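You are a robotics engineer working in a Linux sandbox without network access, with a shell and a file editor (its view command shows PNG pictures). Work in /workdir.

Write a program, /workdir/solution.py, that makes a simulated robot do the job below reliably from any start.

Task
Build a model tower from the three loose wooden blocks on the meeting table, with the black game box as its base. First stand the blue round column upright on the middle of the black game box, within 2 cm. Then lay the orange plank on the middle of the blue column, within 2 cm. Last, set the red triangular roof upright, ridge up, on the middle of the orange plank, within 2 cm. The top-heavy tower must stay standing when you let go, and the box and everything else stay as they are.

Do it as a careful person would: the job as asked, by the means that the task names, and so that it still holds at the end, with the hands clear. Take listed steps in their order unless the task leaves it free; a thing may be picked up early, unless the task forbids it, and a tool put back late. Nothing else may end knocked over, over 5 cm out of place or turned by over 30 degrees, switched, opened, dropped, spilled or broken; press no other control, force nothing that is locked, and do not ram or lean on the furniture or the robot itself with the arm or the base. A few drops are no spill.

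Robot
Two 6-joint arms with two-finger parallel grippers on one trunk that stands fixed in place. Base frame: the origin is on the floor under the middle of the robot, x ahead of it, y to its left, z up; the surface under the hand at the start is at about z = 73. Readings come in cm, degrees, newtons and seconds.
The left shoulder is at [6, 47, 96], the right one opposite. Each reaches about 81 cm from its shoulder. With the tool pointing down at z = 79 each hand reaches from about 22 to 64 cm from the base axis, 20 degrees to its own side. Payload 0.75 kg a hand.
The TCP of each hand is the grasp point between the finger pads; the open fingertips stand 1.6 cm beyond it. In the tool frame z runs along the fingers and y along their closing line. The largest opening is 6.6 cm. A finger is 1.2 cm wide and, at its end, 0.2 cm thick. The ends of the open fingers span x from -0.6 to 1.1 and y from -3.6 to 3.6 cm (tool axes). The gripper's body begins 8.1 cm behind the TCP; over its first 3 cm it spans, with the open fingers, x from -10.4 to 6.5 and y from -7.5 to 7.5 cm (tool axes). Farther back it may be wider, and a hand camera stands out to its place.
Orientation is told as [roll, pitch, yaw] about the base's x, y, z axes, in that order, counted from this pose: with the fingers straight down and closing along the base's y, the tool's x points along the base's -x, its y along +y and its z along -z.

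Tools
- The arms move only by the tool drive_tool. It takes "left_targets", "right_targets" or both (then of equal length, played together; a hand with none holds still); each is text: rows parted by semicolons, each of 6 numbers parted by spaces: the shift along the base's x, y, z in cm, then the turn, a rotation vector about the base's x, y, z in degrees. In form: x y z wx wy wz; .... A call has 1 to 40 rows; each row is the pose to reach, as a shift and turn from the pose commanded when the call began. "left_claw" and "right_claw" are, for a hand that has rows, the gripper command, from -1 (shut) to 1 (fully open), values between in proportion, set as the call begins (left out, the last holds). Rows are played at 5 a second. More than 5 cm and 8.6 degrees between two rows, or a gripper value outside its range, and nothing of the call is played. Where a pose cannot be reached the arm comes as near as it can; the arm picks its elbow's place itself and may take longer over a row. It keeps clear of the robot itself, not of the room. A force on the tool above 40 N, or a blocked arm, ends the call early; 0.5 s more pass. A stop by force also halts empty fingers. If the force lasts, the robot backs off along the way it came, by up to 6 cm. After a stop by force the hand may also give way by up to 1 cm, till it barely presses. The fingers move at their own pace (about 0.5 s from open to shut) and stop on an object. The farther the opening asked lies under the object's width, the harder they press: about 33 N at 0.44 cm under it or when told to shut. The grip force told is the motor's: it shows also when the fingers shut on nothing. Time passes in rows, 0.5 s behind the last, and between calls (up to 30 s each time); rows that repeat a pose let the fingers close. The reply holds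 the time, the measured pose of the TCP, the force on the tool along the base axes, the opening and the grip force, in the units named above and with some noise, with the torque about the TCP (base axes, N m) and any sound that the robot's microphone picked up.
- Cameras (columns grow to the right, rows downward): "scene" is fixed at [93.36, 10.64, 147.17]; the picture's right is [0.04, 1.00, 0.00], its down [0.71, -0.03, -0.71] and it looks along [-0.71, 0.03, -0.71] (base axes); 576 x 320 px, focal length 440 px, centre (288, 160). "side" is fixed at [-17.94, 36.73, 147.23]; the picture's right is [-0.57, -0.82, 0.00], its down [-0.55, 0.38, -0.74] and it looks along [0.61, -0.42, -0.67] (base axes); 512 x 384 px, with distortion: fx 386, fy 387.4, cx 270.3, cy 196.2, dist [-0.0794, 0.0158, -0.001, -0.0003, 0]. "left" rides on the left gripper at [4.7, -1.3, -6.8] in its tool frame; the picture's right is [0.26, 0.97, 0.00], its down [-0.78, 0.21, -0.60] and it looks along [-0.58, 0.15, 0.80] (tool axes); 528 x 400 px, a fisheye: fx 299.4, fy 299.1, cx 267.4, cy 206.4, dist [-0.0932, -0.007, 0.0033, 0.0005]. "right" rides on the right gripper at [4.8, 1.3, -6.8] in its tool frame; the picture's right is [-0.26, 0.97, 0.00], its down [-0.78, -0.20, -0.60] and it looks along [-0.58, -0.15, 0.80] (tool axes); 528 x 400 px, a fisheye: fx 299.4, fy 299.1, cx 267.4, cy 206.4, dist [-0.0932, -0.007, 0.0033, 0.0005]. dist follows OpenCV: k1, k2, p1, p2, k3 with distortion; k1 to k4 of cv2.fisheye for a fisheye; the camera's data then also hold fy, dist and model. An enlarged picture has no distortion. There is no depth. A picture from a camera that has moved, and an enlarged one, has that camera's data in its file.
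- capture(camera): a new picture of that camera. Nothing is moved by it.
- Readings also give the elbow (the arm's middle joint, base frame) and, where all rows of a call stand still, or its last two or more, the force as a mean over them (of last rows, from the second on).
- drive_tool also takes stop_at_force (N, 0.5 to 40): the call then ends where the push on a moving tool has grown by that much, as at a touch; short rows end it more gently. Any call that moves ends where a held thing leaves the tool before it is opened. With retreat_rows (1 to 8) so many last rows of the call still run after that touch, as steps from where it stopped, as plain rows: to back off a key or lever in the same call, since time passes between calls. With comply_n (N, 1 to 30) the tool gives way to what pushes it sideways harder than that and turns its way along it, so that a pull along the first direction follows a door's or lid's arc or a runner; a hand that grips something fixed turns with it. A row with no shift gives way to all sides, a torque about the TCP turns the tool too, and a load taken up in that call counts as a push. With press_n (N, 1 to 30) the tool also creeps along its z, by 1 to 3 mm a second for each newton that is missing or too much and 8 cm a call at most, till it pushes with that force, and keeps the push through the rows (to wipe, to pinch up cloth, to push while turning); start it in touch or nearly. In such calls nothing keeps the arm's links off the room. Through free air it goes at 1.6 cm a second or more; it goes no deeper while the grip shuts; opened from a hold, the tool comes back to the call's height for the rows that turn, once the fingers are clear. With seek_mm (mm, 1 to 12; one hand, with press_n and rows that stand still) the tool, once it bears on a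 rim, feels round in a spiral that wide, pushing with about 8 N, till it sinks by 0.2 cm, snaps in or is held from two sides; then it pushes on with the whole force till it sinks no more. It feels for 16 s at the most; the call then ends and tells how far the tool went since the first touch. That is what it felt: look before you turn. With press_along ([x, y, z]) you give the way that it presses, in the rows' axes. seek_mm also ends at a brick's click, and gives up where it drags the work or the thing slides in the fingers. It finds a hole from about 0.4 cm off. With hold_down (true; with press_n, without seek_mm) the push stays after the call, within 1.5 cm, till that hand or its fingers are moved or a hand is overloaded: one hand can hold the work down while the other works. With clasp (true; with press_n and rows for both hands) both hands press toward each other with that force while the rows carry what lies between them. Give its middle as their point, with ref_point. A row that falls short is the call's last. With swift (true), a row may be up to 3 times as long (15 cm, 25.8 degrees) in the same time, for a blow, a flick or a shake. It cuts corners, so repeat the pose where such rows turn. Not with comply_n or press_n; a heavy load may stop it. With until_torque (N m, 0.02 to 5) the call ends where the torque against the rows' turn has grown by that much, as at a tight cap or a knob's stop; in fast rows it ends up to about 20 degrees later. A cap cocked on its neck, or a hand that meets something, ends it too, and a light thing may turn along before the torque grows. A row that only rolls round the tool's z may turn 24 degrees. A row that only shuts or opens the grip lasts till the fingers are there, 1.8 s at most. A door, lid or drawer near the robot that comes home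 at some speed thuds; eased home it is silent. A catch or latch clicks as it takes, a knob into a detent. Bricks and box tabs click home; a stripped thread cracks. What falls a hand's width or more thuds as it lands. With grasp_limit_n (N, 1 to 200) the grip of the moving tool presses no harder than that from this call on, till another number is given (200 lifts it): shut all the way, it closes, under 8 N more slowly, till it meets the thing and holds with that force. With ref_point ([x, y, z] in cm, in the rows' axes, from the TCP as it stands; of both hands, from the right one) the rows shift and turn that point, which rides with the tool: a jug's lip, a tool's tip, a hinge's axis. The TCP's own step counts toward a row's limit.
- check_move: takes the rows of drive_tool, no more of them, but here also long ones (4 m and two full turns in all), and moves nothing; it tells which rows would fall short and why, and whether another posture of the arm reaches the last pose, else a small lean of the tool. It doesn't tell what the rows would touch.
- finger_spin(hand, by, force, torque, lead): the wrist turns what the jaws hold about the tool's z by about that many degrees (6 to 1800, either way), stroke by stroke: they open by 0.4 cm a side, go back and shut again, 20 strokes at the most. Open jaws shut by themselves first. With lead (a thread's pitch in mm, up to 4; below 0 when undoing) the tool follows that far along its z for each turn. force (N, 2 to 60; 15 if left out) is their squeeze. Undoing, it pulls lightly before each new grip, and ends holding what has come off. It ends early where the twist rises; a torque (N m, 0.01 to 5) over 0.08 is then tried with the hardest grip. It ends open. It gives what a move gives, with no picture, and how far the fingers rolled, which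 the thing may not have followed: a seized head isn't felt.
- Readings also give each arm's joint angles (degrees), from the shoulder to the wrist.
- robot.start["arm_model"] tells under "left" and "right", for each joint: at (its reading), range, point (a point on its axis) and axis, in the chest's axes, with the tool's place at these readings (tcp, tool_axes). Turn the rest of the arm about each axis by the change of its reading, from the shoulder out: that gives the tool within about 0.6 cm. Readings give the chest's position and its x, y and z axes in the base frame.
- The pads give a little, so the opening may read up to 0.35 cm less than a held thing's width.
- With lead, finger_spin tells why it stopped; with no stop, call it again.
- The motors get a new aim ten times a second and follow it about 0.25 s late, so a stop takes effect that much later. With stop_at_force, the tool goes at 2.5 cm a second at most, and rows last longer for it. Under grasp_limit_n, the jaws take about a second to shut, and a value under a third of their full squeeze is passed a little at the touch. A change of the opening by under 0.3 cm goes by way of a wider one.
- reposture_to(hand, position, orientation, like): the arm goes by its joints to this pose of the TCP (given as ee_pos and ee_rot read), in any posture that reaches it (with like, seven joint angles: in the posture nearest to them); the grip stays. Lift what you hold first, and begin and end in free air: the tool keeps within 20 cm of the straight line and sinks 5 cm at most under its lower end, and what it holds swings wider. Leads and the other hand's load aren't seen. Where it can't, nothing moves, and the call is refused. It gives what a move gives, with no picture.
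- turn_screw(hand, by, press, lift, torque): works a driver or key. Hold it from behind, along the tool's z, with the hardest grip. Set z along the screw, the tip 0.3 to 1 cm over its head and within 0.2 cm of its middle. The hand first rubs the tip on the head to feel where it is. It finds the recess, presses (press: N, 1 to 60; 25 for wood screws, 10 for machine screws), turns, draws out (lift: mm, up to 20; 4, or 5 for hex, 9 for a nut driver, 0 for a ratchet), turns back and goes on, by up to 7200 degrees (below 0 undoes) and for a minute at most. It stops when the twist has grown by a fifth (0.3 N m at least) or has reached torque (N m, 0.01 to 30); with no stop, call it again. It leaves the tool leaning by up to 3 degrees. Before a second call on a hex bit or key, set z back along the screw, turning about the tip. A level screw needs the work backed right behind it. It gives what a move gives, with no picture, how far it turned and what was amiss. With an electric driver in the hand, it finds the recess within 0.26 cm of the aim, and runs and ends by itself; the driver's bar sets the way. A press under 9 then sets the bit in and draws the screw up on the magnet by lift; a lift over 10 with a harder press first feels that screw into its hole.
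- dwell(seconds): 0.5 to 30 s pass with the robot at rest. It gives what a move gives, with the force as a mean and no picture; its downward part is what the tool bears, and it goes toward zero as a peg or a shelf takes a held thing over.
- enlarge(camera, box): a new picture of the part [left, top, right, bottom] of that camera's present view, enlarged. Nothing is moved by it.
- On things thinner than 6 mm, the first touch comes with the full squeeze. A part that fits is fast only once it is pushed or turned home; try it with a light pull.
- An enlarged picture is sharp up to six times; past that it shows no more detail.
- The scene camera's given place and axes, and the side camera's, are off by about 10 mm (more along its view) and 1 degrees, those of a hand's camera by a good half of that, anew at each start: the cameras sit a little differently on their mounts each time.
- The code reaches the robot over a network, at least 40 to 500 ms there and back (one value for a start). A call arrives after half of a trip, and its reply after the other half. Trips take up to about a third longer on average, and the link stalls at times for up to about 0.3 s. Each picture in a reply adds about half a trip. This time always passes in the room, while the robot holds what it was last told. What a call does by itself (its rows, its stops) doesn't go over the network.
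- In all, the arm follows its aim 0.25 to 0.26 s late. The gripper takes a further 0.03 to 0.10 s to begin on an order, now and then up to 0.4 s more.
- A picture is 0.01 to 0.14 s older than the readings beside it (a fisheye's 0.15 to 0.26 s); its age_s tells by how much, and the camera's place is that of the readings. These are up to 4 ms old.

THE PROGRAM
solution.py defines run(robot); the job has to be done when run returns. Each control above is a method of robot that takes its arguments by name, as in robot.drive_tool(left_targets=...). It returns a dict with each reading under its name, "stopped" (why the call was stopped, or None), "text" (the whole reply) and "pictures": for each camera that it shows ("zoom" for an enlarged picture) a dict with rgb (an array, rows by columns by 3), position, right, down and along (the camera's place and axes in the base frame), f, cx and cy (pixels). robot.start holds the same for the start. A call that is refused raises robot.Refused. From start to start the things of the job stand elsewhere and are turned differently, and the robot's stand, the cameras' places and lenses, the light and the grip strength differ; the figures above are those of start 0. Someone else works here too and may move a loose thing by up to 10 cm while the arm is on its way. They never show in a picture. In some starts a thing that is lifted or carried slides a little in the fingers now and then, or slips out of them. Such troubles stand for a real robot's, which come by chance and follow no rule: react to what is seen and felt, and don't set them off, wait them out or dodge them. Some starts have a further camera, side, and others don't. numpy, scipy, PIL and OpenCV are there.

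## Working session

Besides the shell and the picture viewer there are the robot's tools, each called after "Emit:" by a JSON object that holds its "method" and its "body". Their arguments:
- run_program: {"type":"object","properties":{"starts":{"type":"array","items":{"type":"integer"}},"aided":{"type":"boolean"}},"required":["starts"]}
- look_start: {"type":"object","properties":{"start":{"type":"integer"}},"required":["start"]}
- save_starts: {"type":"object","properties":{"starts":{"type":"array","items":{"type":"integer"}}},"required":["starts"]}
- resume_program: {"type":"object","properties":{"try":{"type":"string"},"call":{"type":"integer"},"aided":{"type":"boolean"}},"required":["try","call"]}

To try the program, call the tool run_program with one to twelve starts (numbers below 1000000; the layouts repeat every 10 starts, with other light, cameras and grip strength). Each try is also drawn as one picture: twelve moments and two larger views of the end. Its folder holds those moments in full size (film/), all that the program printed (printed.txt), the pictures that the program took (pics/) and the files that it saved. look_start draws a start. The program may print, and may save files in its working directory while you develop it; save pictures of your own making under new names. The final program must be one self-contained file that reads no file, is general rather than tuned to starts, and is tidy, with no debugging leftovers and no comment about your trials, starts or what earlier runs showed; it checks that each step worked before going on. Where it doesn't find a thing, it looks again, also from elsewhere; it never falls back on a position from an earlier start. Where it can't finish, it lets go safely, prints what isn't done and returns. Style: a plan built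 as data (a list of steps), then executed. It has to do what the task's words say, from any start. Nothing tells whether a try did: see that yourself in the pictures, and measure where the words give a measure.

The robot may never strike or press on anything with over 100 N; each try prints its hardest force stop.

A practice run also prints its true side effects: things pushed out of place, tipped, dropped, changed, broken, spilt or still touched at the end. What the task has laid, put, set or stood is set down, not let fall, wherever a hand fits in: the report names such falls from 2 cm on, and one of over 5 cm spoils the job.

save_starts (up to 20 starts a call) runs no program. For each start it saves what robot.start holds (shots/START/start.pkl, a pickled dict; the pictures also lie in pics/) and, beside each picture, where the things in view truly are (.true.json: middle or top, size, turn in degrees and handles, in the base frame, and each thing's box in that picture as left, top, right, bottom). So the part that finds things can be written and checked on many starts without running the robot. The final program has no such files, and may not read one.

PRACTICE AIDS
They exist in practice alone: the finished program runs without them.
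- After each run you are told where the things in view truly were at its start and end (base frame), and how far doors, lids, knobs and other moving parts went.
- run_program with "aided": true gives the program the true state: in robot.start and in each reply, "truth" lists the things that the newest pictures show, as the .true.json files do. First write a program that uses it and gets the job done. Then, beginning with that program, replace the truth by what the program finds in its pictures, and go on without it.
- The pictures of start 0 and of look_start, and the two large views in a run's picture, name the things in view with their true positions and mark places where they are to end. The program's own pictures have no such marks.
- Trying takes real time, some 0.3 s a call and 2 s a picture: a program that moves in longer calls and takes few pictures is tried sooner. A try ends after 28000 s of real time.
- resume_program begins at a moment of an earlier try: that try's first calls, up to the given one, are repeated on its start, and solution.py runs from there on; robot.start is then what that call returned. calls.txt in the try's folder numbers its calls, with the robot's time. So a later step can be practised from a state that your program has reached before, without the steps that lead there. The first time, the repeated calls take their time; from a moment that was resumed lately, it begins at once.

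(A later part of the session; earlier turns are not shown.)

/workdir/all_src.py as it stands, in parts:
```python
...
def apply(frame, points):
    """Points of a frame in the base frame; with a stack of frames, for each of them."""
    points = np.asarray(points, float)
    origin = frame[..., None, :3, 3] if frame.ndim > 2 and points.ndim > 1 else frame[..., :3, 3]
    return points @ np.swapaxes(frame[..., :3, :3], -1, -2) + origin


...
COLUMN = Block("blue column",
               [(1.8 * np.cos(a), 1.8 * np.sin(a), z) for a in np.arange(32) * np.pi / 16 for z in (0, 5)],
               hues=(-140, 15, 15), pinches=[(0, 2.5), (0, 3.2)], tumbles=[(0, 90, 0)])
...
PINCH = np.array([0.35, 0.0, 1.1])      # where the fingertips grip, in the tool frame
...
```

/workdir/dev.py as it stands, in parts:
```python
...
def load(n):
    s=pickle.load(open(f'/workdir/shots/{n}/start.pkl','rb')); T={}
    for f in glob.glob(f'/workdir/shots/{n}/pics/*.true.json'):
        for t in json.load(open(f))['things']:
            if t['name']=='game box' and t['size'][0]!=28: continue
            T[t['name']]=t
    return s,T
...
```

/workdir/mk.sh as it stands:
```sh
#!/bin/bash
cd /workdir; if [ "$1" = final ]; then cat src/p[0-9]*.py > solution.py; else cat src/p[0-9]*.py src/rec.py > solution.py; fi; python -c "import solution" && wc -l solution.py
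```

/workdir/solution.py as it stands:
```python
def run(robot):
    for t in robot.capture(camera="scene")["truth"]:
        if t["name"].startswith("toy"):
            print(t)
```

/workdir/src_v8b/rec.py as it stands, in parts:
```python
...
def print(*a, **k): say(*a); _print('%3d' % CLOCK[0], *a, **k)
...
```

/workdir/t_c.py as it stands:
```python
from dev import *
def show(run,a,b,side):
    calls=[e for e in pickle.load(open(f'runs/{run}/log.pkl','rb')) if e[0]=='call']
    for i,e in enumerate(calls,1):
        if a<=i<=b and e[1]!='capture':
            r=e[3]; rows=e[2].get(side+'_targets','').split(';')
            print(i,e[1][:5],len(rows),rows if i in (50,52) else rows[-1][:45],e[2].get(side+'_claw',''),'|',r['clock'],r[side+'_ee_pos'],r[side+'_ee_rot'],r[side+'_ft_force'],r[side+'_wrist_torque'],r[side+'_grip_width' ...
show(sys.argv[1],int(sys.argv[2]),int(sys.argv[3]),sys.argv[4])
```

```bash
cd /workdir; ./mk.sh final >/dev/null; grep -l "column is no longer between\|left the tool" runs/*/printed.txt | tr '\n' ' '; echo; grep -H "no longer between\|left the tool" runs/*/printed.txt | cut -c1-150; python t_c.py 043_start175 21 25 left | cut -c1-330; cat > t_end.py <<'E'
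from dev import *
lg=pickle.load(open('runs/043_start175/log.pkl','rb')); n=0
for e in lg:
    if e[0]=='call': n+=1
    if e[0]=='route' and n==23: print('route',apply(e[2],PINCH)[::3].round(1).tolist())
    if e[0]=='survey' and n==32: f=e[1]['blue column']; print('lying: foot',f[:3,3],'axis',f[:3,2],'middle',apply(f,COLUMN.middle))
    if e[0]=='look' and 30<n<118:
        s=e[1]; f=s['after']@s['hold2'] if s['load'] else s['poses']['blue column']; print(n,bool(s['load']),apply(f,COLUMN.middle),f[:3,2])
E
python t_end.py; echo; grep -B8 -A6 "left the tool" runs/043_start178/dbg.txt | cut -c1-200; python t_c.py 043_start178 86 92 right | cut -c1-330
```

```text
runs/005_start0/printed.txt runs/037_start167/printed.txt runs/040_start142/printed.txt runs/043_start175/printed.txt runs/043_start178/printed.txt 
runs/005_start0/printed.txt:Trouble: the left arm was stopped: stopped in row 18 (left hand): the held thing left the tool; the commanded pose is now 
runs/007_start3/printed.txt:Trouble: the orange plank is no longer between the fingers.
runs/007_start3/printed.txt:Trouble: the orange plank is no longer between the fingers.
runs/007_start3/printed.txt:Trouble: the red roof is no longer between the fingers.
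runs/007_start3/printed.txt:Trouble: the red roof is no longer between the fingers.
runs/010_start42/printed.txt:Trouble: the orange plank is no longer between the fingers.
runs/010_start42/printed.txt:Trouble: the orange plank is no longer between the fingers.
runs/010_start42/printed.txt:Trouble: the orange plank is no longer between the fingers.
runs/013_start63/printed.txt:Trouble: the orange plank is no longer between the fingers.
runs/014_start12/printed.txt:154 Trouble: the orange plank is no longer between the fingers.
runs/014_start69/printed.txt:149 Trouble: the red roof is no longer between the fingers.
runs/024_start96/printed.txt:121 Trouble: the red roof is no longer between the fingers.
runs/025_start113/printed.txt:Trouble: the orange plank is no longer between the fingers.
runs/027_start130/printed.txt:Trouble: the orange plank is no longer between the fingers.
runs/027_start130/printed.txt:Trouble: the orange plank is no longer between the fingers.
runs/030_start130/printed.txt: 93 Trouble: the orange plank is no longer between the fingers.
runs/030_start137/printed.txt: 65 Trouble: the orange plank is no longer between the fingers.
runs/031_start147/printed.txt:Trouble: the red roof is no longer between the fingers.
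runs/032_start154/printed.txt:Trouble: the orange plank is no longer between the fingers.
runs/033_start167/printed.txt:Trouble: the orange plank is no longer between the fingers.
runs/037_start167/printed.txt:stopped in row 22 (left hand): the held thing left the tool; the commanded pose is now the measured one
runs/037_start167/printed.txt:stopped in row 22 (left hand): the held thing left the tool; the commanded pose is now the measured one
runs/038_start167/printed.txt:228 Trouble: the red roof is no longer between the fingers.
runs/039_start167/printed.txt: 93 Trouble: the red roof is no longer between the fingers.
runs/040_start142/printed.txt: 99 Trouble: the blue column is no longer between the fingers.
runs/043_start175/printed.txt: 24 Trouble: the blue column is no longer between the fingers.
runs/043_start175/printed.txt:192 Trouble: the red roof is no longer between the fingers.
runs/043_start178/printed.txt: 90 Trouble: the right arm was stopped: stopped in row 3 (right hand): the held thing left the tool; the commanded pose 
21 drive 5  0.000 0.000 0.000 0.000 0.000 0.000 -1 | 49.0 [42.55, 23.12, 76.5] [0.5, 0.0, -3.1] [-11.4, 8.2, 4.1] [-0.11, -0.31, -0.06] 3.42 [33.4, 34.9, 0.0, 98.8, -0.6, 46.6, 30.6] [24.41, 34.89, 117.2] None
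22 dwell 1   | 50.0 [42.56, 23.11, 76.5] [0.5, 0.0, -3.1] [-10.1, 6.3, 3.7] [-0.09, -0.26, -0.03] 3.42 [33.4, 34.9, 0.0, 98.7, -0.5, 46.6, 30.6] [24.41, 34.89, 117.2] None
24 drive 18  -6.240 -16.359 10.512 0.235 -0.785 -1.312  | 53.4 [41.44, 20.57, 85.57] [1.2, 0.6, -2.9] [5.7, -4.7, 4.6] [0.17, 0.3, -0.01] 0.0 [37.0, 26.1, 0.0, 93.5, -0.7, 61.7, 34.3] [20.79, 35.8, 120.29] stopped in row 11 (left hand): the held thing left the tool; the commanded pose is now the measured one
25 drive 4  0.000 0.000 0.000 0.000 0.000 0.000 1 | 55.5 [41.48, 20.55, 85.56] [1.1, 0.5, -2.9] [4.7, -2.3, 1.7] [0.13, 0.35, 0.05] 6.59 [37.0, 26.1, 0.0, 93.5, -0.7, 61.5, 34.3] [20.78, 35.89, 120.3] None
route [[41.7, 23.4, 75.4], [41.7, 23.4, 81.9], [41.4, 22.7, 82.9], [40.7, 20.6, 82.9], [40.0, 18.6, 82.9], [39.2, 16.5, 82.9], [38.5, 14.4, 82.9], [37.8, 12.3, 82.9], [37.0, 10.3, 83.0], [36.3, 8.2, 83.2], [35.8, 6.8, 83.4]]
lying: foot [49.03 18.03 74.8 ] axis [-0.02  1.    0.  ] middle [48.99 20.53 74.8 ]
35 False [48.99 20.53 74.8 ] [-0.02  1.    0.  ]
45 False [49.1  20.46 74.8 ] [-0.03  1.   -0.  ]
50 False [49.14 20.46 74.8 ] [-0.03  1.   -0.  ]
53 True [49.09 20.44 74.83] [-0.04  1.    0.01]
56 True [59.68 12.32 80.39] [-1.    0.01  0.01]
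63 True [59.95 11.99 76.31] [-1.  0. -0.]
66 True [59.93 11.97 75.31] [-1.    0.01 -0.  ]
73 False [59.96 11.87 74.8 ] [ 1.   -0.01  0.  ]
76 False [59.93 11.89 74.8 ] [ 1.   -0.01 -0.  ]
86 False [59.97 11.91 74.8 ] [ 1.   -0.01 -0.  ]
92 False [59.9  11.87 74.8 ] [ 1.   -0.01 -0.  ]
95 True [59.98 11.84 74.79] [ 1. -0.  0.]
99 True [36.09  7.23 85.53] [ 0.01  0.   -1.  ]
106 True [35.81  6.83 81.05] [-0.  0. -1.]
109 True [35.82  6.85 80.08] [ 0.01 -0.   -1.  ]
116 False [35.85  6.78 79.5 ] [0. 0. 1.]

 73    look r lid  roll -0.1 off [-0.  -0.2 -0. ] [0.2 1.8 0.6] sd 0.58 
 73      inspect orange plank True credit 0.89 shown 1.00 pinch [-5.28 -3.03  8.65] 
 81      eased, miss [ 0.01 -0.03  0.04 -0.02  0.06 -0.37]
 83    look r lid  roll -0.1 off [ 0.  -0.2 -0.1] [0.  1.9 0.6] sd 0.57 
 83      inspect orange plank True credit 1.00 shown 1.00 pinch [0.08 0.58 3.97] 
 87      eased, miss [ 0.02 -0.09  0.03 -0.42  0.21 -0.04]
 89    look r lid  roll -0.1 off [ 0.  -0.1 -0.3] [-0.   1.8  0.5] sd 0.55 
 89      inspect orange plank True credit 1.00 shown 1.00 pinch [-0.01  0.31  1.05] 
 90 Trouble: the right arm was stopped: stopped in row 3 (right hand): the held thing left the tool; the commanded pose is now the measured one.
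 91   route r worst 1.2 top 101
 98 survey {'me box': ([45.1, -14.8, 77.0], 72, 0), 'd roof': ([22.7, -21.1, 73.0], -2, 0), ' plank': ([67.0, -14.1, 73.0], 1, 0), 'column': ([45.1, -14.6, 77.0], -98, 0)} cpu 63
 98 LEG carry orange plank right cost 6.0 along 0 skew 0 [ 67.  -14.1  74.2] yaw 1 lean 45 d 57.1 q [-47.  33.  68.  13.] 
 98   route r worst 0.1 top 105
101    look r lid  roll -0.8 off [-0.1 -0.3 -0.2] [-0.1  2.1 -0.1] sd 0.62 
101      inspect orange plank True credit 0.92 shown 1.00 pinch [-6.03  1.82  9.41] 
86 drive 1 -0.053 -0.036 -0.639 0.449 -0.165 0.091  | 144.2 [66.86, -13.71, 76.11] [-0.9, -39.8, 22.6] [0.1, 0.9, 4.0] [-0.28, 0.28, -0.01] 6.55 [30.4, 63.5, 0.0, 51.2, -13.3, 26.5, 17.9] [31.49, -32.1, 104.02] None
87 drive 1 -0.241 -0.193 -0.583 -0.149 0.668 -0.094  | 144.9 [66.59, -13.8, 75.51] [-0.3, -39.5, 22.2] [6.4, 5.2, 3.6] [-0.21, 0.13, -0.03] 6.55 [30.3, 63.6, 0.0, 52.3, -12.6, 25.6, 17.6] [31.49, -32.1, 104.02] None
88 dwell 1   | 146.0 [66.56, -13.81, 75.43] [-0.2, -39.4, 22.1] [4.2, 3.2, 3.5] [-0.18, 0.13, -0.02] 6.55 [30.3, 63.6, 0.0, 52.3, -12.5, 25.6, 17.6] [31.49, -32.1, 104.02] None
90 drive 5  0.000 0.000 0.000 0.000 0.000 0.000 -1 | 147.4 [66.63, -13.9, 75.41] [-0.5, -39.6, 22.2] [11.3, 5.9, 0.4] [-0.19, 0.38, -0.1] 3.89 [30.2, 63.6, 0.0, 52.4, -13.0, 25.3, 18.0] [31.49, -32.1, 104.02] stopped in row 3 (right hand): the held thing left the tool; the commanded pose is now the measured one
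91 drive 4  0.000 0.000 0.000 0.000 0.000 0.000 1 | 149.0 [66.62, -13.87, 75.4] [-0.3, -39.6, 22.1] [8.5, 5.7, -0.6] [-0.3, 0.27, -0.06] 6.59 [30.2, 63.6, 0.0, 52.5, -12.9, 25.2, 18.0] [31.49, -32.1, 104.02] None
92 drive 23  -41.376 -23.780 28.747 -25.598 30.011 30.146  | 154.8 [26.12, -37.11, 105.75] [-1.2, -1.9, 53.6] [9.8, 5.2, 4.6] [0.23, -0.24, 0.0] 6.59 [26.4, -27.1, 0.0, 116.5, -0.2, 88.4, -27.3] [-1.5, -50.73, 125.42] None
```

```bash
cd /workdir; grep -B10 -A8 "no longer where it was put" runs/043_start173/dbg.txt | cut -c1-200; echo; grep -B6 -A12 "box has been" runs/043_start192/dbg.txt | cut -c1-200
```

```text
 63    look l lid  roll 1.5 off [ 0.5  0.9 -0.2] [0.1 1.9 0.6] sd 0.57 
 63      inspect orange plank True credit 0.94 shown 1.00 pinch [-0.12 -0.19  1.14] 
 64    shut 3.92
 66    look l lid  roll 1.5 off [ 0.5  0.9 -0.2] [0.  2.  0.6] sd 0.53 load [0.8, 0.86] max 0.86 of 76 w 3.92 mid [ 0.41 -0.01  1.26] 
 66   place [51.7  0.6 83.2] yaw -30 lean 37 d 53.5 q [ 22.  33. -34.  33.]
 66   vantage [1.83 9.31 0.  ]
 66   route l worst 0.6 top 87
 69    look l lid 76/116 76/116 76/116. roll 0.5 off [ 0.8  1.1 -0.1] [0.7 0.9 0.1] sd 0.30 load [0.74, 0.85] max 0.88 of 12 w 3.92 mid [ 0.42 -0.09  1.09] 
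 69      inspect blue column False credit 0.27 shown 1.00 pinch [-7.77  9.13 10.06] 
 75 survey {'me box': ([51.9, 0.6, 77.0], -30, 0), 'd roof': ([25.6, -10.0, 73.0], 45, 0), 'column': ([57.6, -3.8, 77.0], 0, 0)} cpu 56
 75 Trouble: the blue column is no longer where it was put.
 75   place [57.1 18.  74. ] yaw -62 lean 35 d 49.2 q [-48.  29.  78.  30.]
 75   route l worst 0.1 top 87
 78    look l lid 94/107 94/107 93/108. roll 0.4 off [0.8 0.8 0.2] [-0.6  0.1 -0.3] sd 0.44 load [0.78, 0.72] max 0.86 of 38 w 3.92 mid [ 0.54 -0.11  0.99] 
 82      eased, miss [-0.11 -0.08 -0.04 -0.01  0.41 -0.37]
 84    look l lid  roll 0.4 off [0.8 0.8 0.1] [-0.4  0.1 -0.2] sd 0.50 load [0.87, 0.7] max 0.87 of 2 w 3.92 mid [ 0.53 -0.1   1.02] 
 85      eased, miss [ 0.4  -0.31  0.51 -0.49 -0.62 -0.14]
 87    look l lid  roll 0.4 off [0.8 0.8 0.1] [-0.4  0.1 -0.2] sd 0.52 load [0.76, 0.91] max 0.91 of 2 w 3.92 mid [0.57 0.06 1.16] 
 88    touch_down True gap -0.13 moved [-0.01 -0.03 -0.07 -0.12  0.02  0.04]

 20    look r lid 27/42 27/42 30/38. roll 1.9 off [-0.   0.4  0.4] [ 1.6 -1.2  0.3] sd 0.40 
 20      inspect blue column True credit 0.74 shown 0.45 pinch [ 0.02 -0.01  3.28] 
 21    shut 3.42
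 23    look r lid 27/42 27/42 31/37. roll 1.9 off [-0.   0.4  0.4] [ 1.5 -1.2  0.3] sd 0.28 load [0.82, 0.77] max 0.82 of 76 w 3.42 mid [ 0.8  -0.01  1.67] 
 23   place [ 50.3 -11.9  80.2] yaw 73 lean 38 d 46.7 q [ 50.  33. -82.  41.]
 23   route r worst 1.4 top 84
 28 The box has been moved.
 28    look r lid 46/252 46/252 51/252................... roll 1.6 off [0.4 0.3 0.1] [-0.1 -0.6 -0.4] sd 0.11 load [0.92, 0.89] max 0.92 of 2 w 3.42 mid [ 0.81 -0.02  1.67] 
 29 Trouble: the blue column could not be brought onto its place.
 29   place [44.8 -5.3 80.2] yaw 83 lean 37 d 47.3 q [ 49.  34. -82.  40.]
 29   route r worst 0.1 top 88
 32    look r lid 247/253 247/253 248/253. roll 1.7 off [0.3 0.3 0.1] [-0.  -0.4 -0.3] sd 0.13 load [0.97, 0.95] max 0.97 of 2 w 3.42 mid [ 0.8  -0.02  1.67] 
 37      eased, miss [ 0.35  0.22  0.56  0.58 -0.78 -0.16]
 39    look r lid 194/201 194/201 194/201. roll 1.7 off [0.3 0.3 0.1] [-0.1 -0.2 -0.2] sd 0.10 load [0.96, 0.97] max 0.97 of 2 w 3.42 mid [ 0.79 -0.03  1.69] 
 41      eased, miss [-0.12 -0.   -0.04 -0.08  0.35  0.1 ]
 43    look r lid 198/204 198/204 198/204. roll 1.7 off [0.3 0.3 0.1] [-0.1 -0.2 -0.2] sd 0.09 load [0.97, 0.97] max 0.97 of 2 w 3.42 mid [ 0.79 -0.02  1.7 ] 
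 45    touch_down True gap 0.58 moved [-0.07 -0.02 -0.53  0.04  0.29 -0.06]
 49    look r lid 302/304 302/304 302/304. roll 1.8 off [0.4 0.2 0. ] [-0.3 -0.4 -0.3] sd 0.13 
 49      inspect blue column True credit 0.94 shown 1.00 pinch [6.46 0.77 9.57] 
```

```bash
cd /workdir; rm -rf src_v8c; cp -r src src_v8c; cat t_tumble.py; echo ------; cat src/mess.py; grep -n "flips\|alike\|last_place\|\.place\b" src/p*.py src/rec.py
```

```text
from t_plan import *
rng=np.random.default_rng(int(sys.argv[1]))
steps=((COLUMN,BOX),(PLANK,COLUMN),(ROOF,PLANK))
for n in map(int,sys.argv[1:]):
    for i,(b,base) in enumerate(steps):
        for rest in ([1] if b is ROOF else [1] if n%3==0 else []):
            pl,P=setup(n)
            for b2,base2 in steps[:i]: P[b2]=pl.places(b2,base2)[0][rng.integers(36)]
            for _ in range(100):
                spot=P[b][:3,3]+np.r_[rng.uniform(-4,4,2),0]
                f=b.resting(rest,spot,rng.uniform(0,360))
                if all(o.gap(g,apply(f,b.corners)).min()>.5 for o,g in P.items() if o is not b): break
            P[b]=f; y=bearing(f[:3,1])-90
            print(n,b.name[-6:],rest,spot[:2].round(),round(y),'boxgap %.1f'%BOX.gap(P[BOX],apply(f,b.corners)).min(),build(pl,P,b,base,True),flush=True)
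------


# ================================================================ practice: tumble the blocks first
def lay(b, block, tilt=None, model=None):
    pl = b.planner; grips, gc = pl.grips(block)
    keep = np.array([abs(g[1, 1]) > .99 for g in grips]); grips, gc = grips[keep], gc[keep]
    takes = pl._costs(block, block.alike(b.poses[block]), grips, False) + gc
    spots = pl.room.spots({o: f for o, f in b.poses.items() if o is not block})
    spots = spots[np.argsort(norm(spots - b.poses[block][:3, 3]) + norm(spots - [40, 0, 73]))[:16:2]]
    legs = []
    for s in spots:
        for yaw in range(0, 360, 45):
            f = block.tilted(block.resting(0, s, yaw), tilt)
            legs.append(pl._leg(block, grips, takes + pl._costs(block, block.alike(f), grips, True).min(1)[:, None], f))
    leg = pl._fittest(legs, block); say('LAY', block.name, leg.cost)
    if b.reach(leg):
        b.grip(leg.hand, block); b.put_on_table(leg.hand, block.alike(leg.spot)); return True

def mess(robot):
    b = Builder(robot, PLAN)
    for block in (ROOF, PLANK, COLUMN):
        for _ in range(3):
            try:
                if lay(b, block, 90): break
            except Trouble as t:
                say('mess trouble', t); b.finish(); b.look_round()
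    b.look_round()
    say('=========== MESS DONE')
    b.scene.clues = {block: Clues() for block in LOOSE}
    b.work(); b.finish(); print(b.open_steps())
_run = mess
src/p1_geom.py:45:        self.block, self.place = block, place
src/p4_blocks.py:17:        self.flips = np.array([np.eye(4), pose(self.height * UP, rot([0, 180, 0]))][:1 if ridged else 2])
src/p4_blocks.py:48:        poses = [(alike, rest) for alike in self.alike(frame) for rest in range(len(self.rests))]
src/p4_blocks.py:49:        alike, rest = max(poses, key=lambda pair: pair[0][2, :3] @ self.rests[pair[1]][2])
src/p4_blocks.py:50:        yaw = turn_of(alike[:3, :3] @ self.rests[rest].T)[2]
src/p4_blocks.py:65:    def alike(self, frame):
src/p4_blocks.py:68:        return (frame @ spins @ self.flips[:, None]).reshape(-1, 4, 4)
src/p4_blocks.py:241:        self.last_place = None
src/p4_blocks.py:246:        far = self.last_place is not None and norm((frame[:3, 3] - self.last_place)[:2]) > 20
src/p7_plan.py:84:        return (frames @ block.flips[:, None]).reshape(-1, 4, 4), np.tile(cost, len(block.flips))
src/p7_plan.py:171:        tools = block.alike(frame)[:, None] @ grips
src/p7_plan.py:177:        squared = block.alike(frame)[:, None] @ pose(pivots, rot(np.outer(skews, UP))) @ pose(-pivots)
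src/p7_plan.py:184:        grip = block.alike(np.eye(4))[source] @ grips[choice]
src/p7_plan.py:209:        return (frames @ block.flips[:, None]).reshape(-1, 4, 4), np.tile(cost, len(block.flips))
src/p8_job.py:72:        self.poses[block], self.clues[block].last_place = sighting.pose, sighting.pose[:3, 3]
src/p8_job.py:202:                    self.scene.clues[trouble.block].last_place = trouble.place
src/p8_job.py:296:            self.put_on_table(hand, block.alike(leg.spot))
```

```bash
cd /workdir && ls && wc -l src/*.py solution.py && md5sum solution.py final_v7_backup.txt && diff -rq src src_v8c; cat mk.sh
```

```text
a.txt
all_src.py
all_src5.py
b.txt
cams.pkl
cand.pkl
dev.py
dev5.py
dev_lid.py
ed.py
final_v5_backup.txt
final_v6_backup.txt
final_v7_backup.txt
held.pkl
held.sh
lib_dev.py
mk.sh
mk_held.py
o2.txt
pics
rooms0.pkl
rooms106.pkl
rooms20.pkl
rooms30.pkl
rooms_new0.pkl
runs
shots
solution.py
src
src_v0
src_v1
src_v2
src_v3
src_v4
src_v5
src_v6
src_v7
src_v8a
src_v8b
src_v8c
start0
t_a.py
t_al.py
t_b.py
t_bias.py
t_blk.py
t_blk2.py
t_blk3.py
t_c.py
t_calls.py
t_cmp.py
t_col.py
t_contact.py
t_dark.py
t_end.py
t_err.py
t_fail.py
t_find.py
t_fing.py
t_fp.py
t_fric.py
t_held.py
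t_held2.py
t_held_seq.py
t_held_show.py
t_insp.py
t_insp2.py
t_insp2s.py
t_joint.py
t_l2.py
t_lead.py
t_lead2.py
t_lead3.py
t_lean.py
t_lid.py
t_load.py
t_looks.py
t_map.py
t_mc.py
t_mc2.py
t_mc3.py
t_mc4.py
t_mc5.py
t_merit.py
t_merit2.py
t_near.py
t_park.py
t_plan.py
t_plan5.py
t_plate.py
t_room.py
t_route.py
t_show.py
t_skew.py
t_sl.py
t_start.py
t_start_noside.py
t_tab.py
t_tab2.py
t_tmp.py
t_touch.py
t_tumble.py
t_wall.py
t_wall2.py
t_wood.py
view
    31 src/base0.py
    34 src/exp1.py
    17 src/exp_grips.py
    17 src/exp_resume.py
    30 src/exp_slide.py
    40 src/exp_swing.py
    20 src/exp_swing2.py
    13 src/force_slide.py
    31 src/mess.py
     5 src/noside.py
   250 src/p1_geom.py
   229 src/p2_lid.py
    48 src/p3_fingers.py
   279 src/p4_blocks.py
    64 src/p5_room.py
   265 src/p6_arm.py
   269 src/p7_plan.py
   425 src/p8_job.py
    80 src/rec.py
  1829 solution.py
  3976 total
d009546710adf05921204adc285b1970  solution.py
8a5b404696fcfd17da9edf4a1cbb1c9b  final_v7_backup.txt
#!/bin/bash
cd /workdir; if [ "$1" = final ]; then cat src/p[0-9]*.py > solution.py; else cat src/p[0-9]*.py src/rec.py > solution.py; fi; python -c "import solution" && wc -l solution.py
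```

```bash
cd /workdir && cat src/p1_geom.py && cat src/p4*.py
```

```text
"""Builds a tower on the black game box: blue column, orange plank, red roof.

The arms' readings are a few degrees off, so every grasp and every set-down is steered by the
hand's own camera: the known shapes of the blocks and the print on the box's lid are fitted to
its pictures, which gives the true pose of the hand against the work.

Lengths are in cm, angles in degrees, poses are 4 x 4 matrices in the base frame.
"""
from collections import Counter
from contextlib import suppress
from copy import copy
from dataclasses import dataclass, replace
from itertools import product

import cv2
import numpy as np
from scipy.linalg import block_diag
from scipy.ndimage import (binary_fill_holes, distance_transform_edt, gaussian_filter, gaussian_filter1d,
                           map_coordinates)
from scipy.spatial import ConvexHull
from scipy.spatial.transform import Rotation

TABLE_Z = 73.0
BOX_SIZE = np.array([28.0, 19.0, 4.0])
LID_Z = TABLE_Z + BOX_SIZE[2]
WORK_MIDDLE = np.array([45.0, 0.0])
UP = np.array([0.0, 0.0, 1.0])
FINGERS_DOWN = np.diag([-1.0, 1.0, -1.0])
FIRM = (1e-3,) * 6                      # the slack of a pose that is taken as known


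class Trouble(Exception):
    """A step did not work out; the message tells what was seen or felt."""

    most_repeats = 7                    # how often the same may happen before the job is given up


class Dropped(Trouble):
    """A block has left the fingers at some place."""

    most_repeats = 12

    def __init__(self, block, place):
        super().__init__(f"the {block.name} is no longer between the fingers")
        self.block, self.place = block, place


class Blocked(Trouble):
    """A hand has been stopped in some pose."""

    most_repeats = 5

    def __init__(self, hand, reason):
        super().__init__(f"the {hand.side} arm was stopped: {reason}")
        self.tool = hand.pose


class Hopeless(Trouble):
    """A trouble that no further try would get round."""

    most_repeats = 1


# ---------------------------------------------------------------- geometry

def rot(vector):
    return Rotation.from_rotvec(vector, degrees=True).as_matrix()


def turn_of(matrix):
    return Rotation.from_matrix(matrix).as_rotvec(degrees=True)


def pose(position=(0, 0, 0), axes=np.eye(3)):
    """One pose, or a stack of them."""
    stack = np.broadcast_shapes(np.shape(position)[:-1], np.shape(axes)[:-2])
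    result = np.tile(np.eye(4), stack + (1, 1))
    result[..., :3, :3], result[..., :3, 3] = axes, position
    return result


def inverse(frame):
    return np.linalg.inv(frame)


def apply(frame, points):
    """Points of a frame in the base frame; with a stack of frames, for each of them."""
    points = np.asarray(points, float)
    origin = frame[..., None, :3, 3] if frame.ndim > 2 and points.ndim > 1 else frame[..., :3, 3]
    return points @ np.swapaxes(frame[..., :3, :3], -1, -2) + origin


def moved(frame, step):
    """The frame shifted by step[:3] and turned about its own origin by step[3:]."""
    step = np.pad(np.asarray(step, float), (0, 6 - len(step)))
    return pose(frame[..., :3, 3] + step[:3], rot(step[3:]) @ frame[..., :3, :3])


def step_between(start, end):
    return np.r_[end[:3, 3] - start[:3, 3], turn_of(end[:3, :3] @ start[:3, :3].T)]


def doubt_of(slack):
    """The covariance of a pose that may be off by about this shift and turn."""
    return np.diag(np.square(slack))


def norm(vectors):
    return np.linalg.norm(vectors, axis=-1)


def unit(vectors):
    return vectors / np.maximum(norm(vectors), 1e-9)[..., None]


def wrap(angle, period=360.0):
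    return (angle + period / 2) % period - period / 2


def bearing(vector):
    return np.degrees(np.arctan2(vector[..., 1], vector[..., 0]))


def angle_about(axis, start, end):
    return np.degrees(np.arctan2(np.sum(np.cross(start, end) * axis, -1), np.sum(start * end, -1)))


def tilt_of(direction):
    return np.degrees(np.arccos(np.clip(direction[..., 2], -1, 1)))


def along_line(start, end, spacing, trim=0.0):
    """Evenly spread points of a segment, and its direction at each of them."""
    start, end = np.asarray(start, float), np.asarray(end, float)
    length, direction = norm(end - start), unit(end - start)
    count = max(1, round((length - 2 * trim) / spacing))
    marks = trim + (np.arange(count) + 0.5) / count * (length - 2 * trim)
    return start + marks[:, None] * direction, np.tile(direction, (count, 1))


# ---------------------------------------------------------------- pictures

class View:
    """A picture and its camera, which sits at `mount` on a `carrier` (a hand, or itself)."""

    def __init__(self, picture, carrier, doubt=doubt_of(FIRM), mount=np.eye(4)):
        self.rgb = cv2.GaussianBlur(picture["rgb"].astype(np.float32), (0, 0), 0.7)
        self.size = np.array(self.rgb.shape[1::-1])
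        self.focal = np.array([picture["f"], picture.get("fy", picture["f"])], float)
        self.centre = np.array([picture["cx"], picture["cy"]]) - 0.5
        self.dist = np.asarray(picture.get("dist", np.zeros(5)), float)
        self.fisheye = picture.get("model") == "fisheye"
        self.carrier, self.doubt, self.mount = carrier, doubt, mount
        self.dark_rim = np.zeros(self.rgb.shape[:2], bool)
        if self.fisheye:
            rows, columns = np.indices(self.dark_rim.shape)
            self.dark_rim = np.hypot(columns - self.centre[0], rows - self.centre[1]) > 0.93 * self.focal[0]
        self.fingers = np.zeros_like(self.dark_rim)     # pixels that show the camera's own fingers
        self.opening = 0.0                              # their gap, in which they hide nothing
        self.held = None                                # a block in the carrier, with its pose there
        self.screens = {}                               # poses of the blocks that may hide others

    @property
    def camera(self):
        return self.carrier @ self.mount

    def pixels(self, points):
        """Where points of the base frame fall; those out of the lens's field land far outside."""
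        local = apply(inverse(self.camera), points)
        radius = np.maximum(norm(local[..., :2]), 1e-9)
        angle = np.arctan2(radius, local[..., 2])
        if self.fisheye:
            flat = local[..., :2] * (self._fisheye_radius(np.minimum(angle, 1.7)) / radius)[..., None]
        else:
            flat = local[..., :2] * (np.tan(np.minimum(angle, 1.1)) / radius)[..., None]
            flat = self._distorted(flat)
        return flat * self.focal + self.centre

    def rays(self, pixels):
        """Directions in the base frame that the pixels look along."""
        seen = (np.asarray(pixels, float) - self.centre) / self.focal
        if self.fisheye:
            radius = np.maximum(norm(seen), 1e-9)
            angle = radius.copy()
            for _ in range(12):
                angle = np.minimum(angle + radius - self._fisheye_radius(angle), 1.5)
            flat = seen * (np.tan(angle) / radius)[..., None]
        else:
            flat = seen
            for _ in range(8):
                flat = flat + seen - self._distorted(flat)
        local = np.concatenate([flat, np.ones_like(flat[..., :1])], axis=-1)
        return unit(local) @ self.camera[:3, :3].T

    def on_level(self, pixels, height):
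        """The points at that height which the pixels show."""
        rays, eye = self.rays(pixels), self.camera[:3, 3]
        return eye + rays * ((height - eye[2]) / np.minimum(rays[..., 2], -1e-3))[..., None]

    def shows(self, pixels, points=None):
        """Whether the pixels, which are to show these points, lie in the picture and are not covered."""
        inside = np.all((pixels >= 1) & (pixels <= self.size - 2), axis=-1)
        column, row = np.moveaxis(np.clip(pixels + 0.5, 0, self.size - 1).astype(int), -1, 0)
        covered = self.fingers[row, column]
        if points is not None:
            covered = covered & (abs(apply(inverse(self.carrier), points)[..., 1]) > self.opening / 2 + 0.4)
        return inside & ~covered & ~self.dark_rim[row, column]

    def sees(self, points, shape=None):
        """Whether no known thing, other than their own shape, stands before the points."""
        clear = np.ones(points.shape[:-1], bool)
        held = {self.held[0]: self.carrier @ self.held[1]} if self.held else {}
        for block, frame in {**self.screens, **held}.items():
            if block is not shape:
                clear &= ~block.covers(frame, self.camera[:3, 3], points)
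        return clear

    def scale(self, points):
        """Pixels per cm at these points."""
        return self.focal[0] / norm(points - self.camera[:3, 3])

    def play(self, point):
        """By how many pixels a point may be off, given the doubt about the camera's place."""
        shift, turn = np.sqrt(np.diag(self.doubt).reshape(2, 3).mean(1))
        return shift * self.scale(point) + np.radians(turn) * self.focal[0]

    def sample(self, pixels, image=None):
        image = self.rgb if image is None else image
        where = [pixels[..., 1], pixels[..., 0]]
        if image.ndim == 2:
            return map_coordinates(image, where, order=1, mode="nearest")
        return np.stack([self.sample(pixels, image[..., c]) for c in range(image.shape[2])], -1)

    def _fisheye_radius(self, angle):
        return angle * np.polyval([*self.dist[3::-1], 1.0], angle ** 2)

    def _distorted(self, flat):
        k1, k2, p1, p2, k3 = self.dist
        x, y = flat[..., 0], flat[..., 1]
        r2 = x * x + y * y
        gain = np.polyval([k3, k2, k1, 1.0], r2)
        return np.stack([x * gain + 2 * p1 * x * y + p2 * (r2 + 2 * x * x),
                         y * gain + p1 * (r2 + 2 * y * y) + 2 * p2 * x * y], -1)


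def told_pose(picture):
    axes = np.column_stack([picture["right"], picture["down"], picture["along"]])
    return pose(picture["position"], Rotation.from_matrix(axes).as_matrix())


# ---------------------------------------------------------------- the blocks

class Block:
    """A convex block. Its frame lies in the middle of its foot, with z up and y across its width."""

    ROUNDING = 0.1

    def __init__(self, name, corners, hues=None, pinches=(), tumbles=(), ridged=False):
        self.name, self.hues = name, hues
        self.pinches = pinches          # where it can be gripped: how far from its middle, and how high
        self.corners = np.array(corners, float)
        self.low, self.high = self.corners.min(0), self.corners.max(0)
        self.width, self.height = self.high[1] - self.low[1], self.high[2]
        self.middle = self.corners.mean(0)
        self.round = len(self.corners) > 8
        self.rests = [rot(turn) for turn in [(0, 0, 0), *tumbles]]
        self.flips = np.array([np.eye(4), pose(self.height * UP, rot([0, 180, 0]))][:1 if ridged else 2])
        hull = ConvexHull(self.corners)
        self.planes = np.unique(hull.equations.round(6), axis=0)
        borders = [(*self.corners[np.intersect1d(hull.simplices[one], hull.simplices[other])],
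                    hull.equations[one, :3], hull.equations[other, :3])
                   for one, others in enumerate(hull.neighbors) for other in others
                   if one < other and hull.equations[one, :3] @ hull.equations[other, :3] < 0.999]
        rows = [(point, tangent, first, second) for start, end, first, second in borders
                for point, tangent in zip(*along_line(start, end, 0.25, min(0.2, norm(end - start) / 4)))]
        points, self.tangents, self.first, self.second = (np.array(column) for column in zip(*rows))
        self.flatness = np.sum(self.first * self.second, -1)
        self.cores = points - self.ROUNDING * (self.first + self.second) / (1 + self.flatness[:, None])

    def resting(self, rest, spot, yaw):
        """The pose in which it lies on one of its faces with its middle over a spot of a surface."""
        axes = rot([0, 0, yaw]) @ self.rests[rest]
        middle, bottom = axes @ self.middle, (self.corners @ axes[2]).min()
        return pose(np.asarray(spot) - [middle[0], middle[1], bottom], axes)

    def restings(self, point, level, eye):
        """Its distinct poses on a level, upright and tumbled, in which the eye sees it around a point."""
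        frames = []
        for rest in range(len(self.rests)):
            turns = 1 if self.round and not rest else 360 if self is ROOF and rest else 180
            height = apply(self.resting(rest, level * UP, 0), self.middle)[2]
            x, y, _ = eye + (point - eye) * (eye[2] - height) / (eye[2] - point[2])
            frames += [self.resting(rest, [x, y, level], yaw) for yaw in range(0, turns, 12)]
        return frames

    def settled(self, frame, level):
        """The pose that it takes when let go in this one, on a surface at that height."""
        poses = [(alike, rest) for alike in self.alike(frame) for rest in range(len(self.rests))]
        alike, rest = max(poses, key=lambda pair: pair[0][2, :3] @ self.rests[pair[1]][2])
        yaw = turn_of(alike[:3, :3] @ self.rests[rest].T)[2]
        return self.resting(rest, [*apply(frame, self.middle)[:2], level], yaw)

    def tilted(self, frame, angle):
        """This pose tipped about the block's y, with an edge left at the level of its foot."""
        tipped = frame @ pose(axes=rot([0, angle, 0]))
        return moved(tipped, (frame[2, 3] - apply(tipped, self.corners)[:, 2].min()) * UP)

    def on_side(self, frame):
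        """Whether its width stands upright, so that no fingers can span it."""
        return not self.round and abs(frame[2, 1]) > 0.9

    def stands_round(self, frame):
        return self.round and abs(frame[2, 2]) > 0.9

    def alike(self, frame):
        """The poses that look the same as this one."""
        spins = pose(axes=rot(np.outer(range(0, 360, 10 if self.round else 180), UP)))
        return (frame @ spins @ self.flips[:, None]).reshape(-1, 4, 4)

    def gap(self, frame, points):
        """About how far the points lie from it."""
        local = apply(inverse(frame), points)
        beyond = np.maximum(self.low - local, local - self.high)
        if self.round:
            beyond[..., :2] = norm(local[..., :2])[..., None] - self.width / 2
        return beyond.max(-1)

    def paint(self, colours):
        """How much the colours look like this block's, from 0 to 1."""
        red, green, blue = np.moveaxis(colours, -1, 0)
        hue = np.degrees(np.arctan2(3 ** 0.5 * (green - blue), 2 * red - green - blue))
        middle, spread, fade = self.hues
        rich = np.ptp(colours, axis=-1) / (colours.max(-1) + 20)
        return np.clip(1 - (abs(wrap(hue - middle)) - spread) / fade, 0, 1) * np.clip(rich / 0.15 - 0.7, 0, 1)

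    def covers(self, frame, eye, points, margin=0.2):
        """Which of the points it hides from the eye."""
        to_local = inverse(frame)
        points = points + 3 * margin * unit(eye - points)
        start = self.planes[:, :3] @ apply(to_local, eye) + self.planes[:, 3] - margin
        end = apply(to_local, points) @ self.planes[:, :3].T + self.planes[:, 3] - margin
        crossing = start / np.where(abs(start - end) < 1e-9, 1e-9, start - end)
        enters = np.where(start > 0, np.where(end < 0, crossing, 2), 0).max(-1)
        leaves = np.where((start <= 0) & (end > 0), crossing, 1).min(-1)
        return enters < leaves

    def outline(self, frame, eye):
        """Points on its visible edges, their directions, and which of them bound its silhouette."""
        sight = unit(self.cores - apply(inverse(frame), eye))
        first, second = -np.sum(self.first * sight, -1), -np.sum(self.second * sight, -1)
        rim = (first > 0) != (second > 0)
        shown = rim | ((np.minimum(first, second) > 0.08) & (self.flatness < 0.8))
        across = unit(np.cross(self.tangents, sight))
        sense = np.sign(np.sum(across * (self.first + self.second), -1))[:, None]
        bulge = np.where(rim[:, None], across * sense, unit(self.first + self.second))
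        return (apply(frame, (self.cores + self.ROUNDING * bulge)[shown]),
                (self.tangents * sense)[shown] @ frame[:3, :3].T, rim[shown])

    def edges(self, view, frame, reach):
        points, tangents, rim = self.outline(frame, view.camera[:3, 3])
        middle = apply(frame, self.middle)
        scale = view.scale(middle)
        scan = Scan(view, points, tangents, reach, self, int(np.clip(0.22 * scale, 3, 8)))
        inner, outer = scan.behind(scan.colours), scan.ahead(scan.colours)
        core = self.paint(view.sample(view.pixels(0.6 * scan.points + 0.4 * middle)))[:, None]
        return scan.best(norm(scan.slope), self._likeness(inner, outer, rim[scan.kept, None], scale, core))

    def _likeness(self, inner, outer, rim, scale, core=0.0):
        """How much the colours on both sides fit an edge.

        From near, glare or deep shade may hide the paint; so may mirroring, if it shows farther in (`core`).
        """
        step = norm(inner - outer) / (0.5 * norm(inner + outer) + 40)
        sides = np.array([inner, outer])
        paints = self.paint(sides)
        hidden = np.clip(np.maximum((sides.min(-1) - 130) / 50, (55 - sides.max(-1)) / 20), core, 1)
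        faces = np.maximum(paints, 0.4 * nearness(scale) * hidden)
        likeness = np.where(rim, faces[0] * (1 - 0.5 * paints[1]), 0.5 * faces.min(0))
        return likeness * np.clip(step / 0.15 - 0.2, 0, 1)

    def looks(self, view, frame):
        """At this pose: how much of it would show, is painted, is glaring or dark, and how it stands out."""
        points, _, rim = self.outline(frame, view.camera[:3, 3])
        middle = apply(frame, self.middle)

        def colours_at(scale):
            spots = middle + scale * (points[rim] - middle)
            pixels = view.pixels(spots)
            return view.sample(pixels), view.shows(pixels, spots) & view.sees(spots, self)

        inner, shown = (np.concatenate(part) for part in zip(*map(colours_at, (0.2, 0.45, 0.7))))
        outer, around = colours_at(1.35)
        if shown.sum() < 10 or around.sum() < 10:
            return 0.0, 0.0, 0.0, 0.0
        paint = self.paint(inner[shown])
        glow = np.percentile(paint * inner[shown].max(-1), 70)
        rival = np.percentile((self.paint(outer) * outer.max(-1))[around], 60)
        hidden = (inner[shown].min(-1) > 190) | (inner[shown].max(-1) < 40)
        return shown.mean(), paint.mean(), hidden.mean(), glow / (rival + 60)

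    def search(self, view, frames, radius, count):
        """The best few of the poses, each slid across the view by up to `radius` to fit its edges."""
        grid = np.arange(-radius, radius + 0.01, 0.35)
        slides = np.stack(np.meshgrid(grid, grid), -1).reshape(-1, 2)
        slides = slides[norm(slides) <= radius + 0.01]
        results = []
        for frame in frames:
            points, tangents, rim = (part[::3] for part in self.outline(frame, view.camera[:3, 3]))
            middle = apply(frame, self.middle)
            pixels, scale = view.pixels(points), view.scale(middle)
            way = unit(view.pixels(points + 0.05 * tangents) - pixels)
            outward = np.column_stack([way[:, 1], -way[:, 0]]) * max(1.5, 0.3 * scale)
            pixels = pixels + scale * slides[:, None]
            inner, outer = view.sample(pixels - outward), view.sample(pixels + outward)
            likeness = self._likeness(inner, outer, rim, scale)
            shown = view.shows(pixels, points) & view.shows(pixels + outward, points)
            scores = np.sum(likeness * shown, -1) / (shown.sum(-1) + 0.2 * len(points))
            best = np.argmax(scores)
            place = view.on_level(view.pixels(middle) + scale * slides[best], middle[2])
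            results.append((scores[best], moved(frame, place - middle)))
        return [frame for _, frame in sorted(results, key=lambda result: -result[0])[:count]]


def nearness(scale):
    """From 0 to 1: whether a block is so large in a picture that its outline alone tells it."""
    return np.clip((scale - 9) / 6, 0, 1)


def cuboid(*spans):
    return np.stack(np.meshgrid(*spans, indexing="ij"), -1).reshape(-1, 3)


COLUMN = Block("blue column",
               [(1.8 * np.cos(a), 1.8 * np.sin(a), z) for a in np.arange(32) * np.pi / 16 for z in (0, 5)],
               hues=(-140, 15, 15), pinches=[(0, 2.5), (0, 3.2)], tumbles=[(0, 90, 0)])
PLANK = Block("orange plank", cuboid((-4, 4), (-2, 2), (0, 2)),
              hues=(26, 10, 8), pinches=[(0, 1.0), (2, 1.0), (3, 1.0)], tumbles=[(0, 90, 0), (90, 0, 0)])
ROOF = Block("red roof", [(x, y, z) for x, z in ((-3.5, 0), (3.5, 0), (0, 3.5)) for y in (-2, 2)],
             hues=(-3, 9, 8), pinches=[(0, 1.3), (1.8, 0.9)], tumbles=[(0, 135, 0), (90, 0, 0)], ridged=True)
BOX = Block("black game box", cuboid((-14, 14), (-9.5, 9.5), (-4, 0)))
PLATE = Block("robot's base plate", cuboid((-19, 19), (-61, 61), (78.3, 83.3)))
LOOSE = (COLUMN, PLANK, ROOF)


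@dataclass
class Sighting:
    """A block as fitted in one view."""
    view: View                  # at its corrected place
    pose: np.ndarray
    shown: float                # the share of the block that this view can show
    credit: float               # from 0 to 1: how surely it is the block


def sight(view, block, frames, radius):
    """The best fit of a resting block within about `radius` of one of these poses."""
    sightings = []
    starts = block.search(view, frames, radius, 3 + len(frames) // 20)
    for frame in starts + frames * (len(frames) == 1):
        shift, turn = min(radius, 1.5), 1e-3 if block.stands_round(frame) else 20
        scale = view.scale(apply(frame, block.middle))
        result = fit(view, block, frame, (shift, shift, 1e-3, 1e-3, 1e-3, turn), narrowing(0.7 * scale))
        shown, paint, hidden, glow = block.looks(result.view, result.pose)
        colour = min(1, paint / 0.8) * np.clip((glow - 0.6) / 0.35, 0, 1)
        colour = max(colour, nearness(scale) * min(1, (paint + 0.07 * hidden) / (0.4 - 0.3 * hidden)))
        credit = result.support * colour * min(1, np.sqrt(shown / 0.8)) * (1 if frame[2, 2] > 0.9 else 0.93)
        sightings.append(Sighting(result.view, result.pose, shown, credit))
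    return max(sightings, key=lambda sighting: sighting.credit)


def colour_peaks(view, block, middle, half, level, count, cell=0.5):
    """Points over a level where a patch of the block's size and colour stands out all round."""
    height = level + block.middle[2]
    image, shown = top_view(view, middle, half, cell, height, block)
    value = np.float32(block.paint(image) * np.log(1 + np.ptp(image, axis=-1) / 30))
    weight = cv2.GaussianBlur(np.float32(shown), (0, 0), 0.7 / cell)
    core = cv2.GaussianBlur(value * shown, (0, 0), 0.7 / cell) / (weight + 1e-3)
    angles = np.arange(12) * np.pi / 6
    ring = [np.roll(np.where(weight > 0.3, core, np.nan), np.round(shift).astype(int), (0, 1))
            for shift in 5.5 / cell * np.column_stack([np.cos(angles), np.sin(angles)])]
    lift = np.sort(np.nan_to_num(core - np.array(ring), nan=0.1), axis=0)[1:6].mean(0) * (weight > 0.5)
    lift = cv2.GaussianBlur(np.float32(lift), (0, 0), 0.8 / cell)
    rows, columns = np.nonzero((lift == cv2.dilate(lift, np.ones((11, 11)))) & (lift > 0.04))
    spots = np.array(middle[:2]) - half + cell * (np.column_stack([columns, rows]) + 0.5)
    return [np.r_[spots[index], height] for index in np.argsort(-lift[rows, columns])[:count]]


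class Clues:
    """What close looks and the hands have told of a block's whereabouts."""

    def __init__(self):
        self.last_place = None
        self.decoys = []                # places where it seemed to be, but wasn't

    def trust(self, frame):
        """How much a sighting in this pose counts."""
        far = self.last_place is not None and norm((frame[:3, 3] - self.last_place)[:2]) > 20
        return 0.3 ** (far + sum(norm(frame[:3, 3] - decoy) < 3 for decoy in self.decoys))


def find_block(views, block, lid, tops, believed, clues):
    """The block's pose that the views agree on best, or None if none convinces.

    It is sought where it is believed to be, on the table, on the lid and on the `tops` of other blocks.
    """
    def merit(frame):
        checks = [sight(view, block, [frame], 1.05) for view in views]
        return sum(max(check.credit - 0.45, -0.15 * check.shown) for check in checks) * clues.trust(frame)

    rated = [] if believed is None else [(merit(believed) + 0.2, believed)]
    if rated and rated[0][0] > 0.8:
        return believed
    for view in views:
        peaks = colour_peaks(view, block, WORK_MIDDLE, 45, TABLE_Z, 8 if block is PLANK else 4)
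        points = [point for point in peaks if BOX.gap(lid, point) > 0]
        points += [point for point in colour_peaks(view, block, lid[:3, 3], 20, LID_Z, 3)
                   if BOX.gap(lid, point - block.middle) < 1]
        points += [top + block.middle for top in tops]
        eye = view.camera[:3, 3]
        sightings = [sight(view, block, block.restings(point, point[2] - block.middle[2], eye), 2.0)
                     for point in points]
        if believed is not None:
            sightings.append(sight(view, block, [believed], 3.5))
        sightings.sort(key=lambda sighting: -sighting.credit * clues.trust(sighting.pose))
        rated += [(merit(sighting.pose) + 0.01 * sighting.credit, sighting.pose)
                  for sighting in sightings[:2] if sighting.credit > 0.45]
    score, frame = max(rated, key=lambda pair: pair[0], default=(0, None))
    return frame if score > 0.12 else None
```

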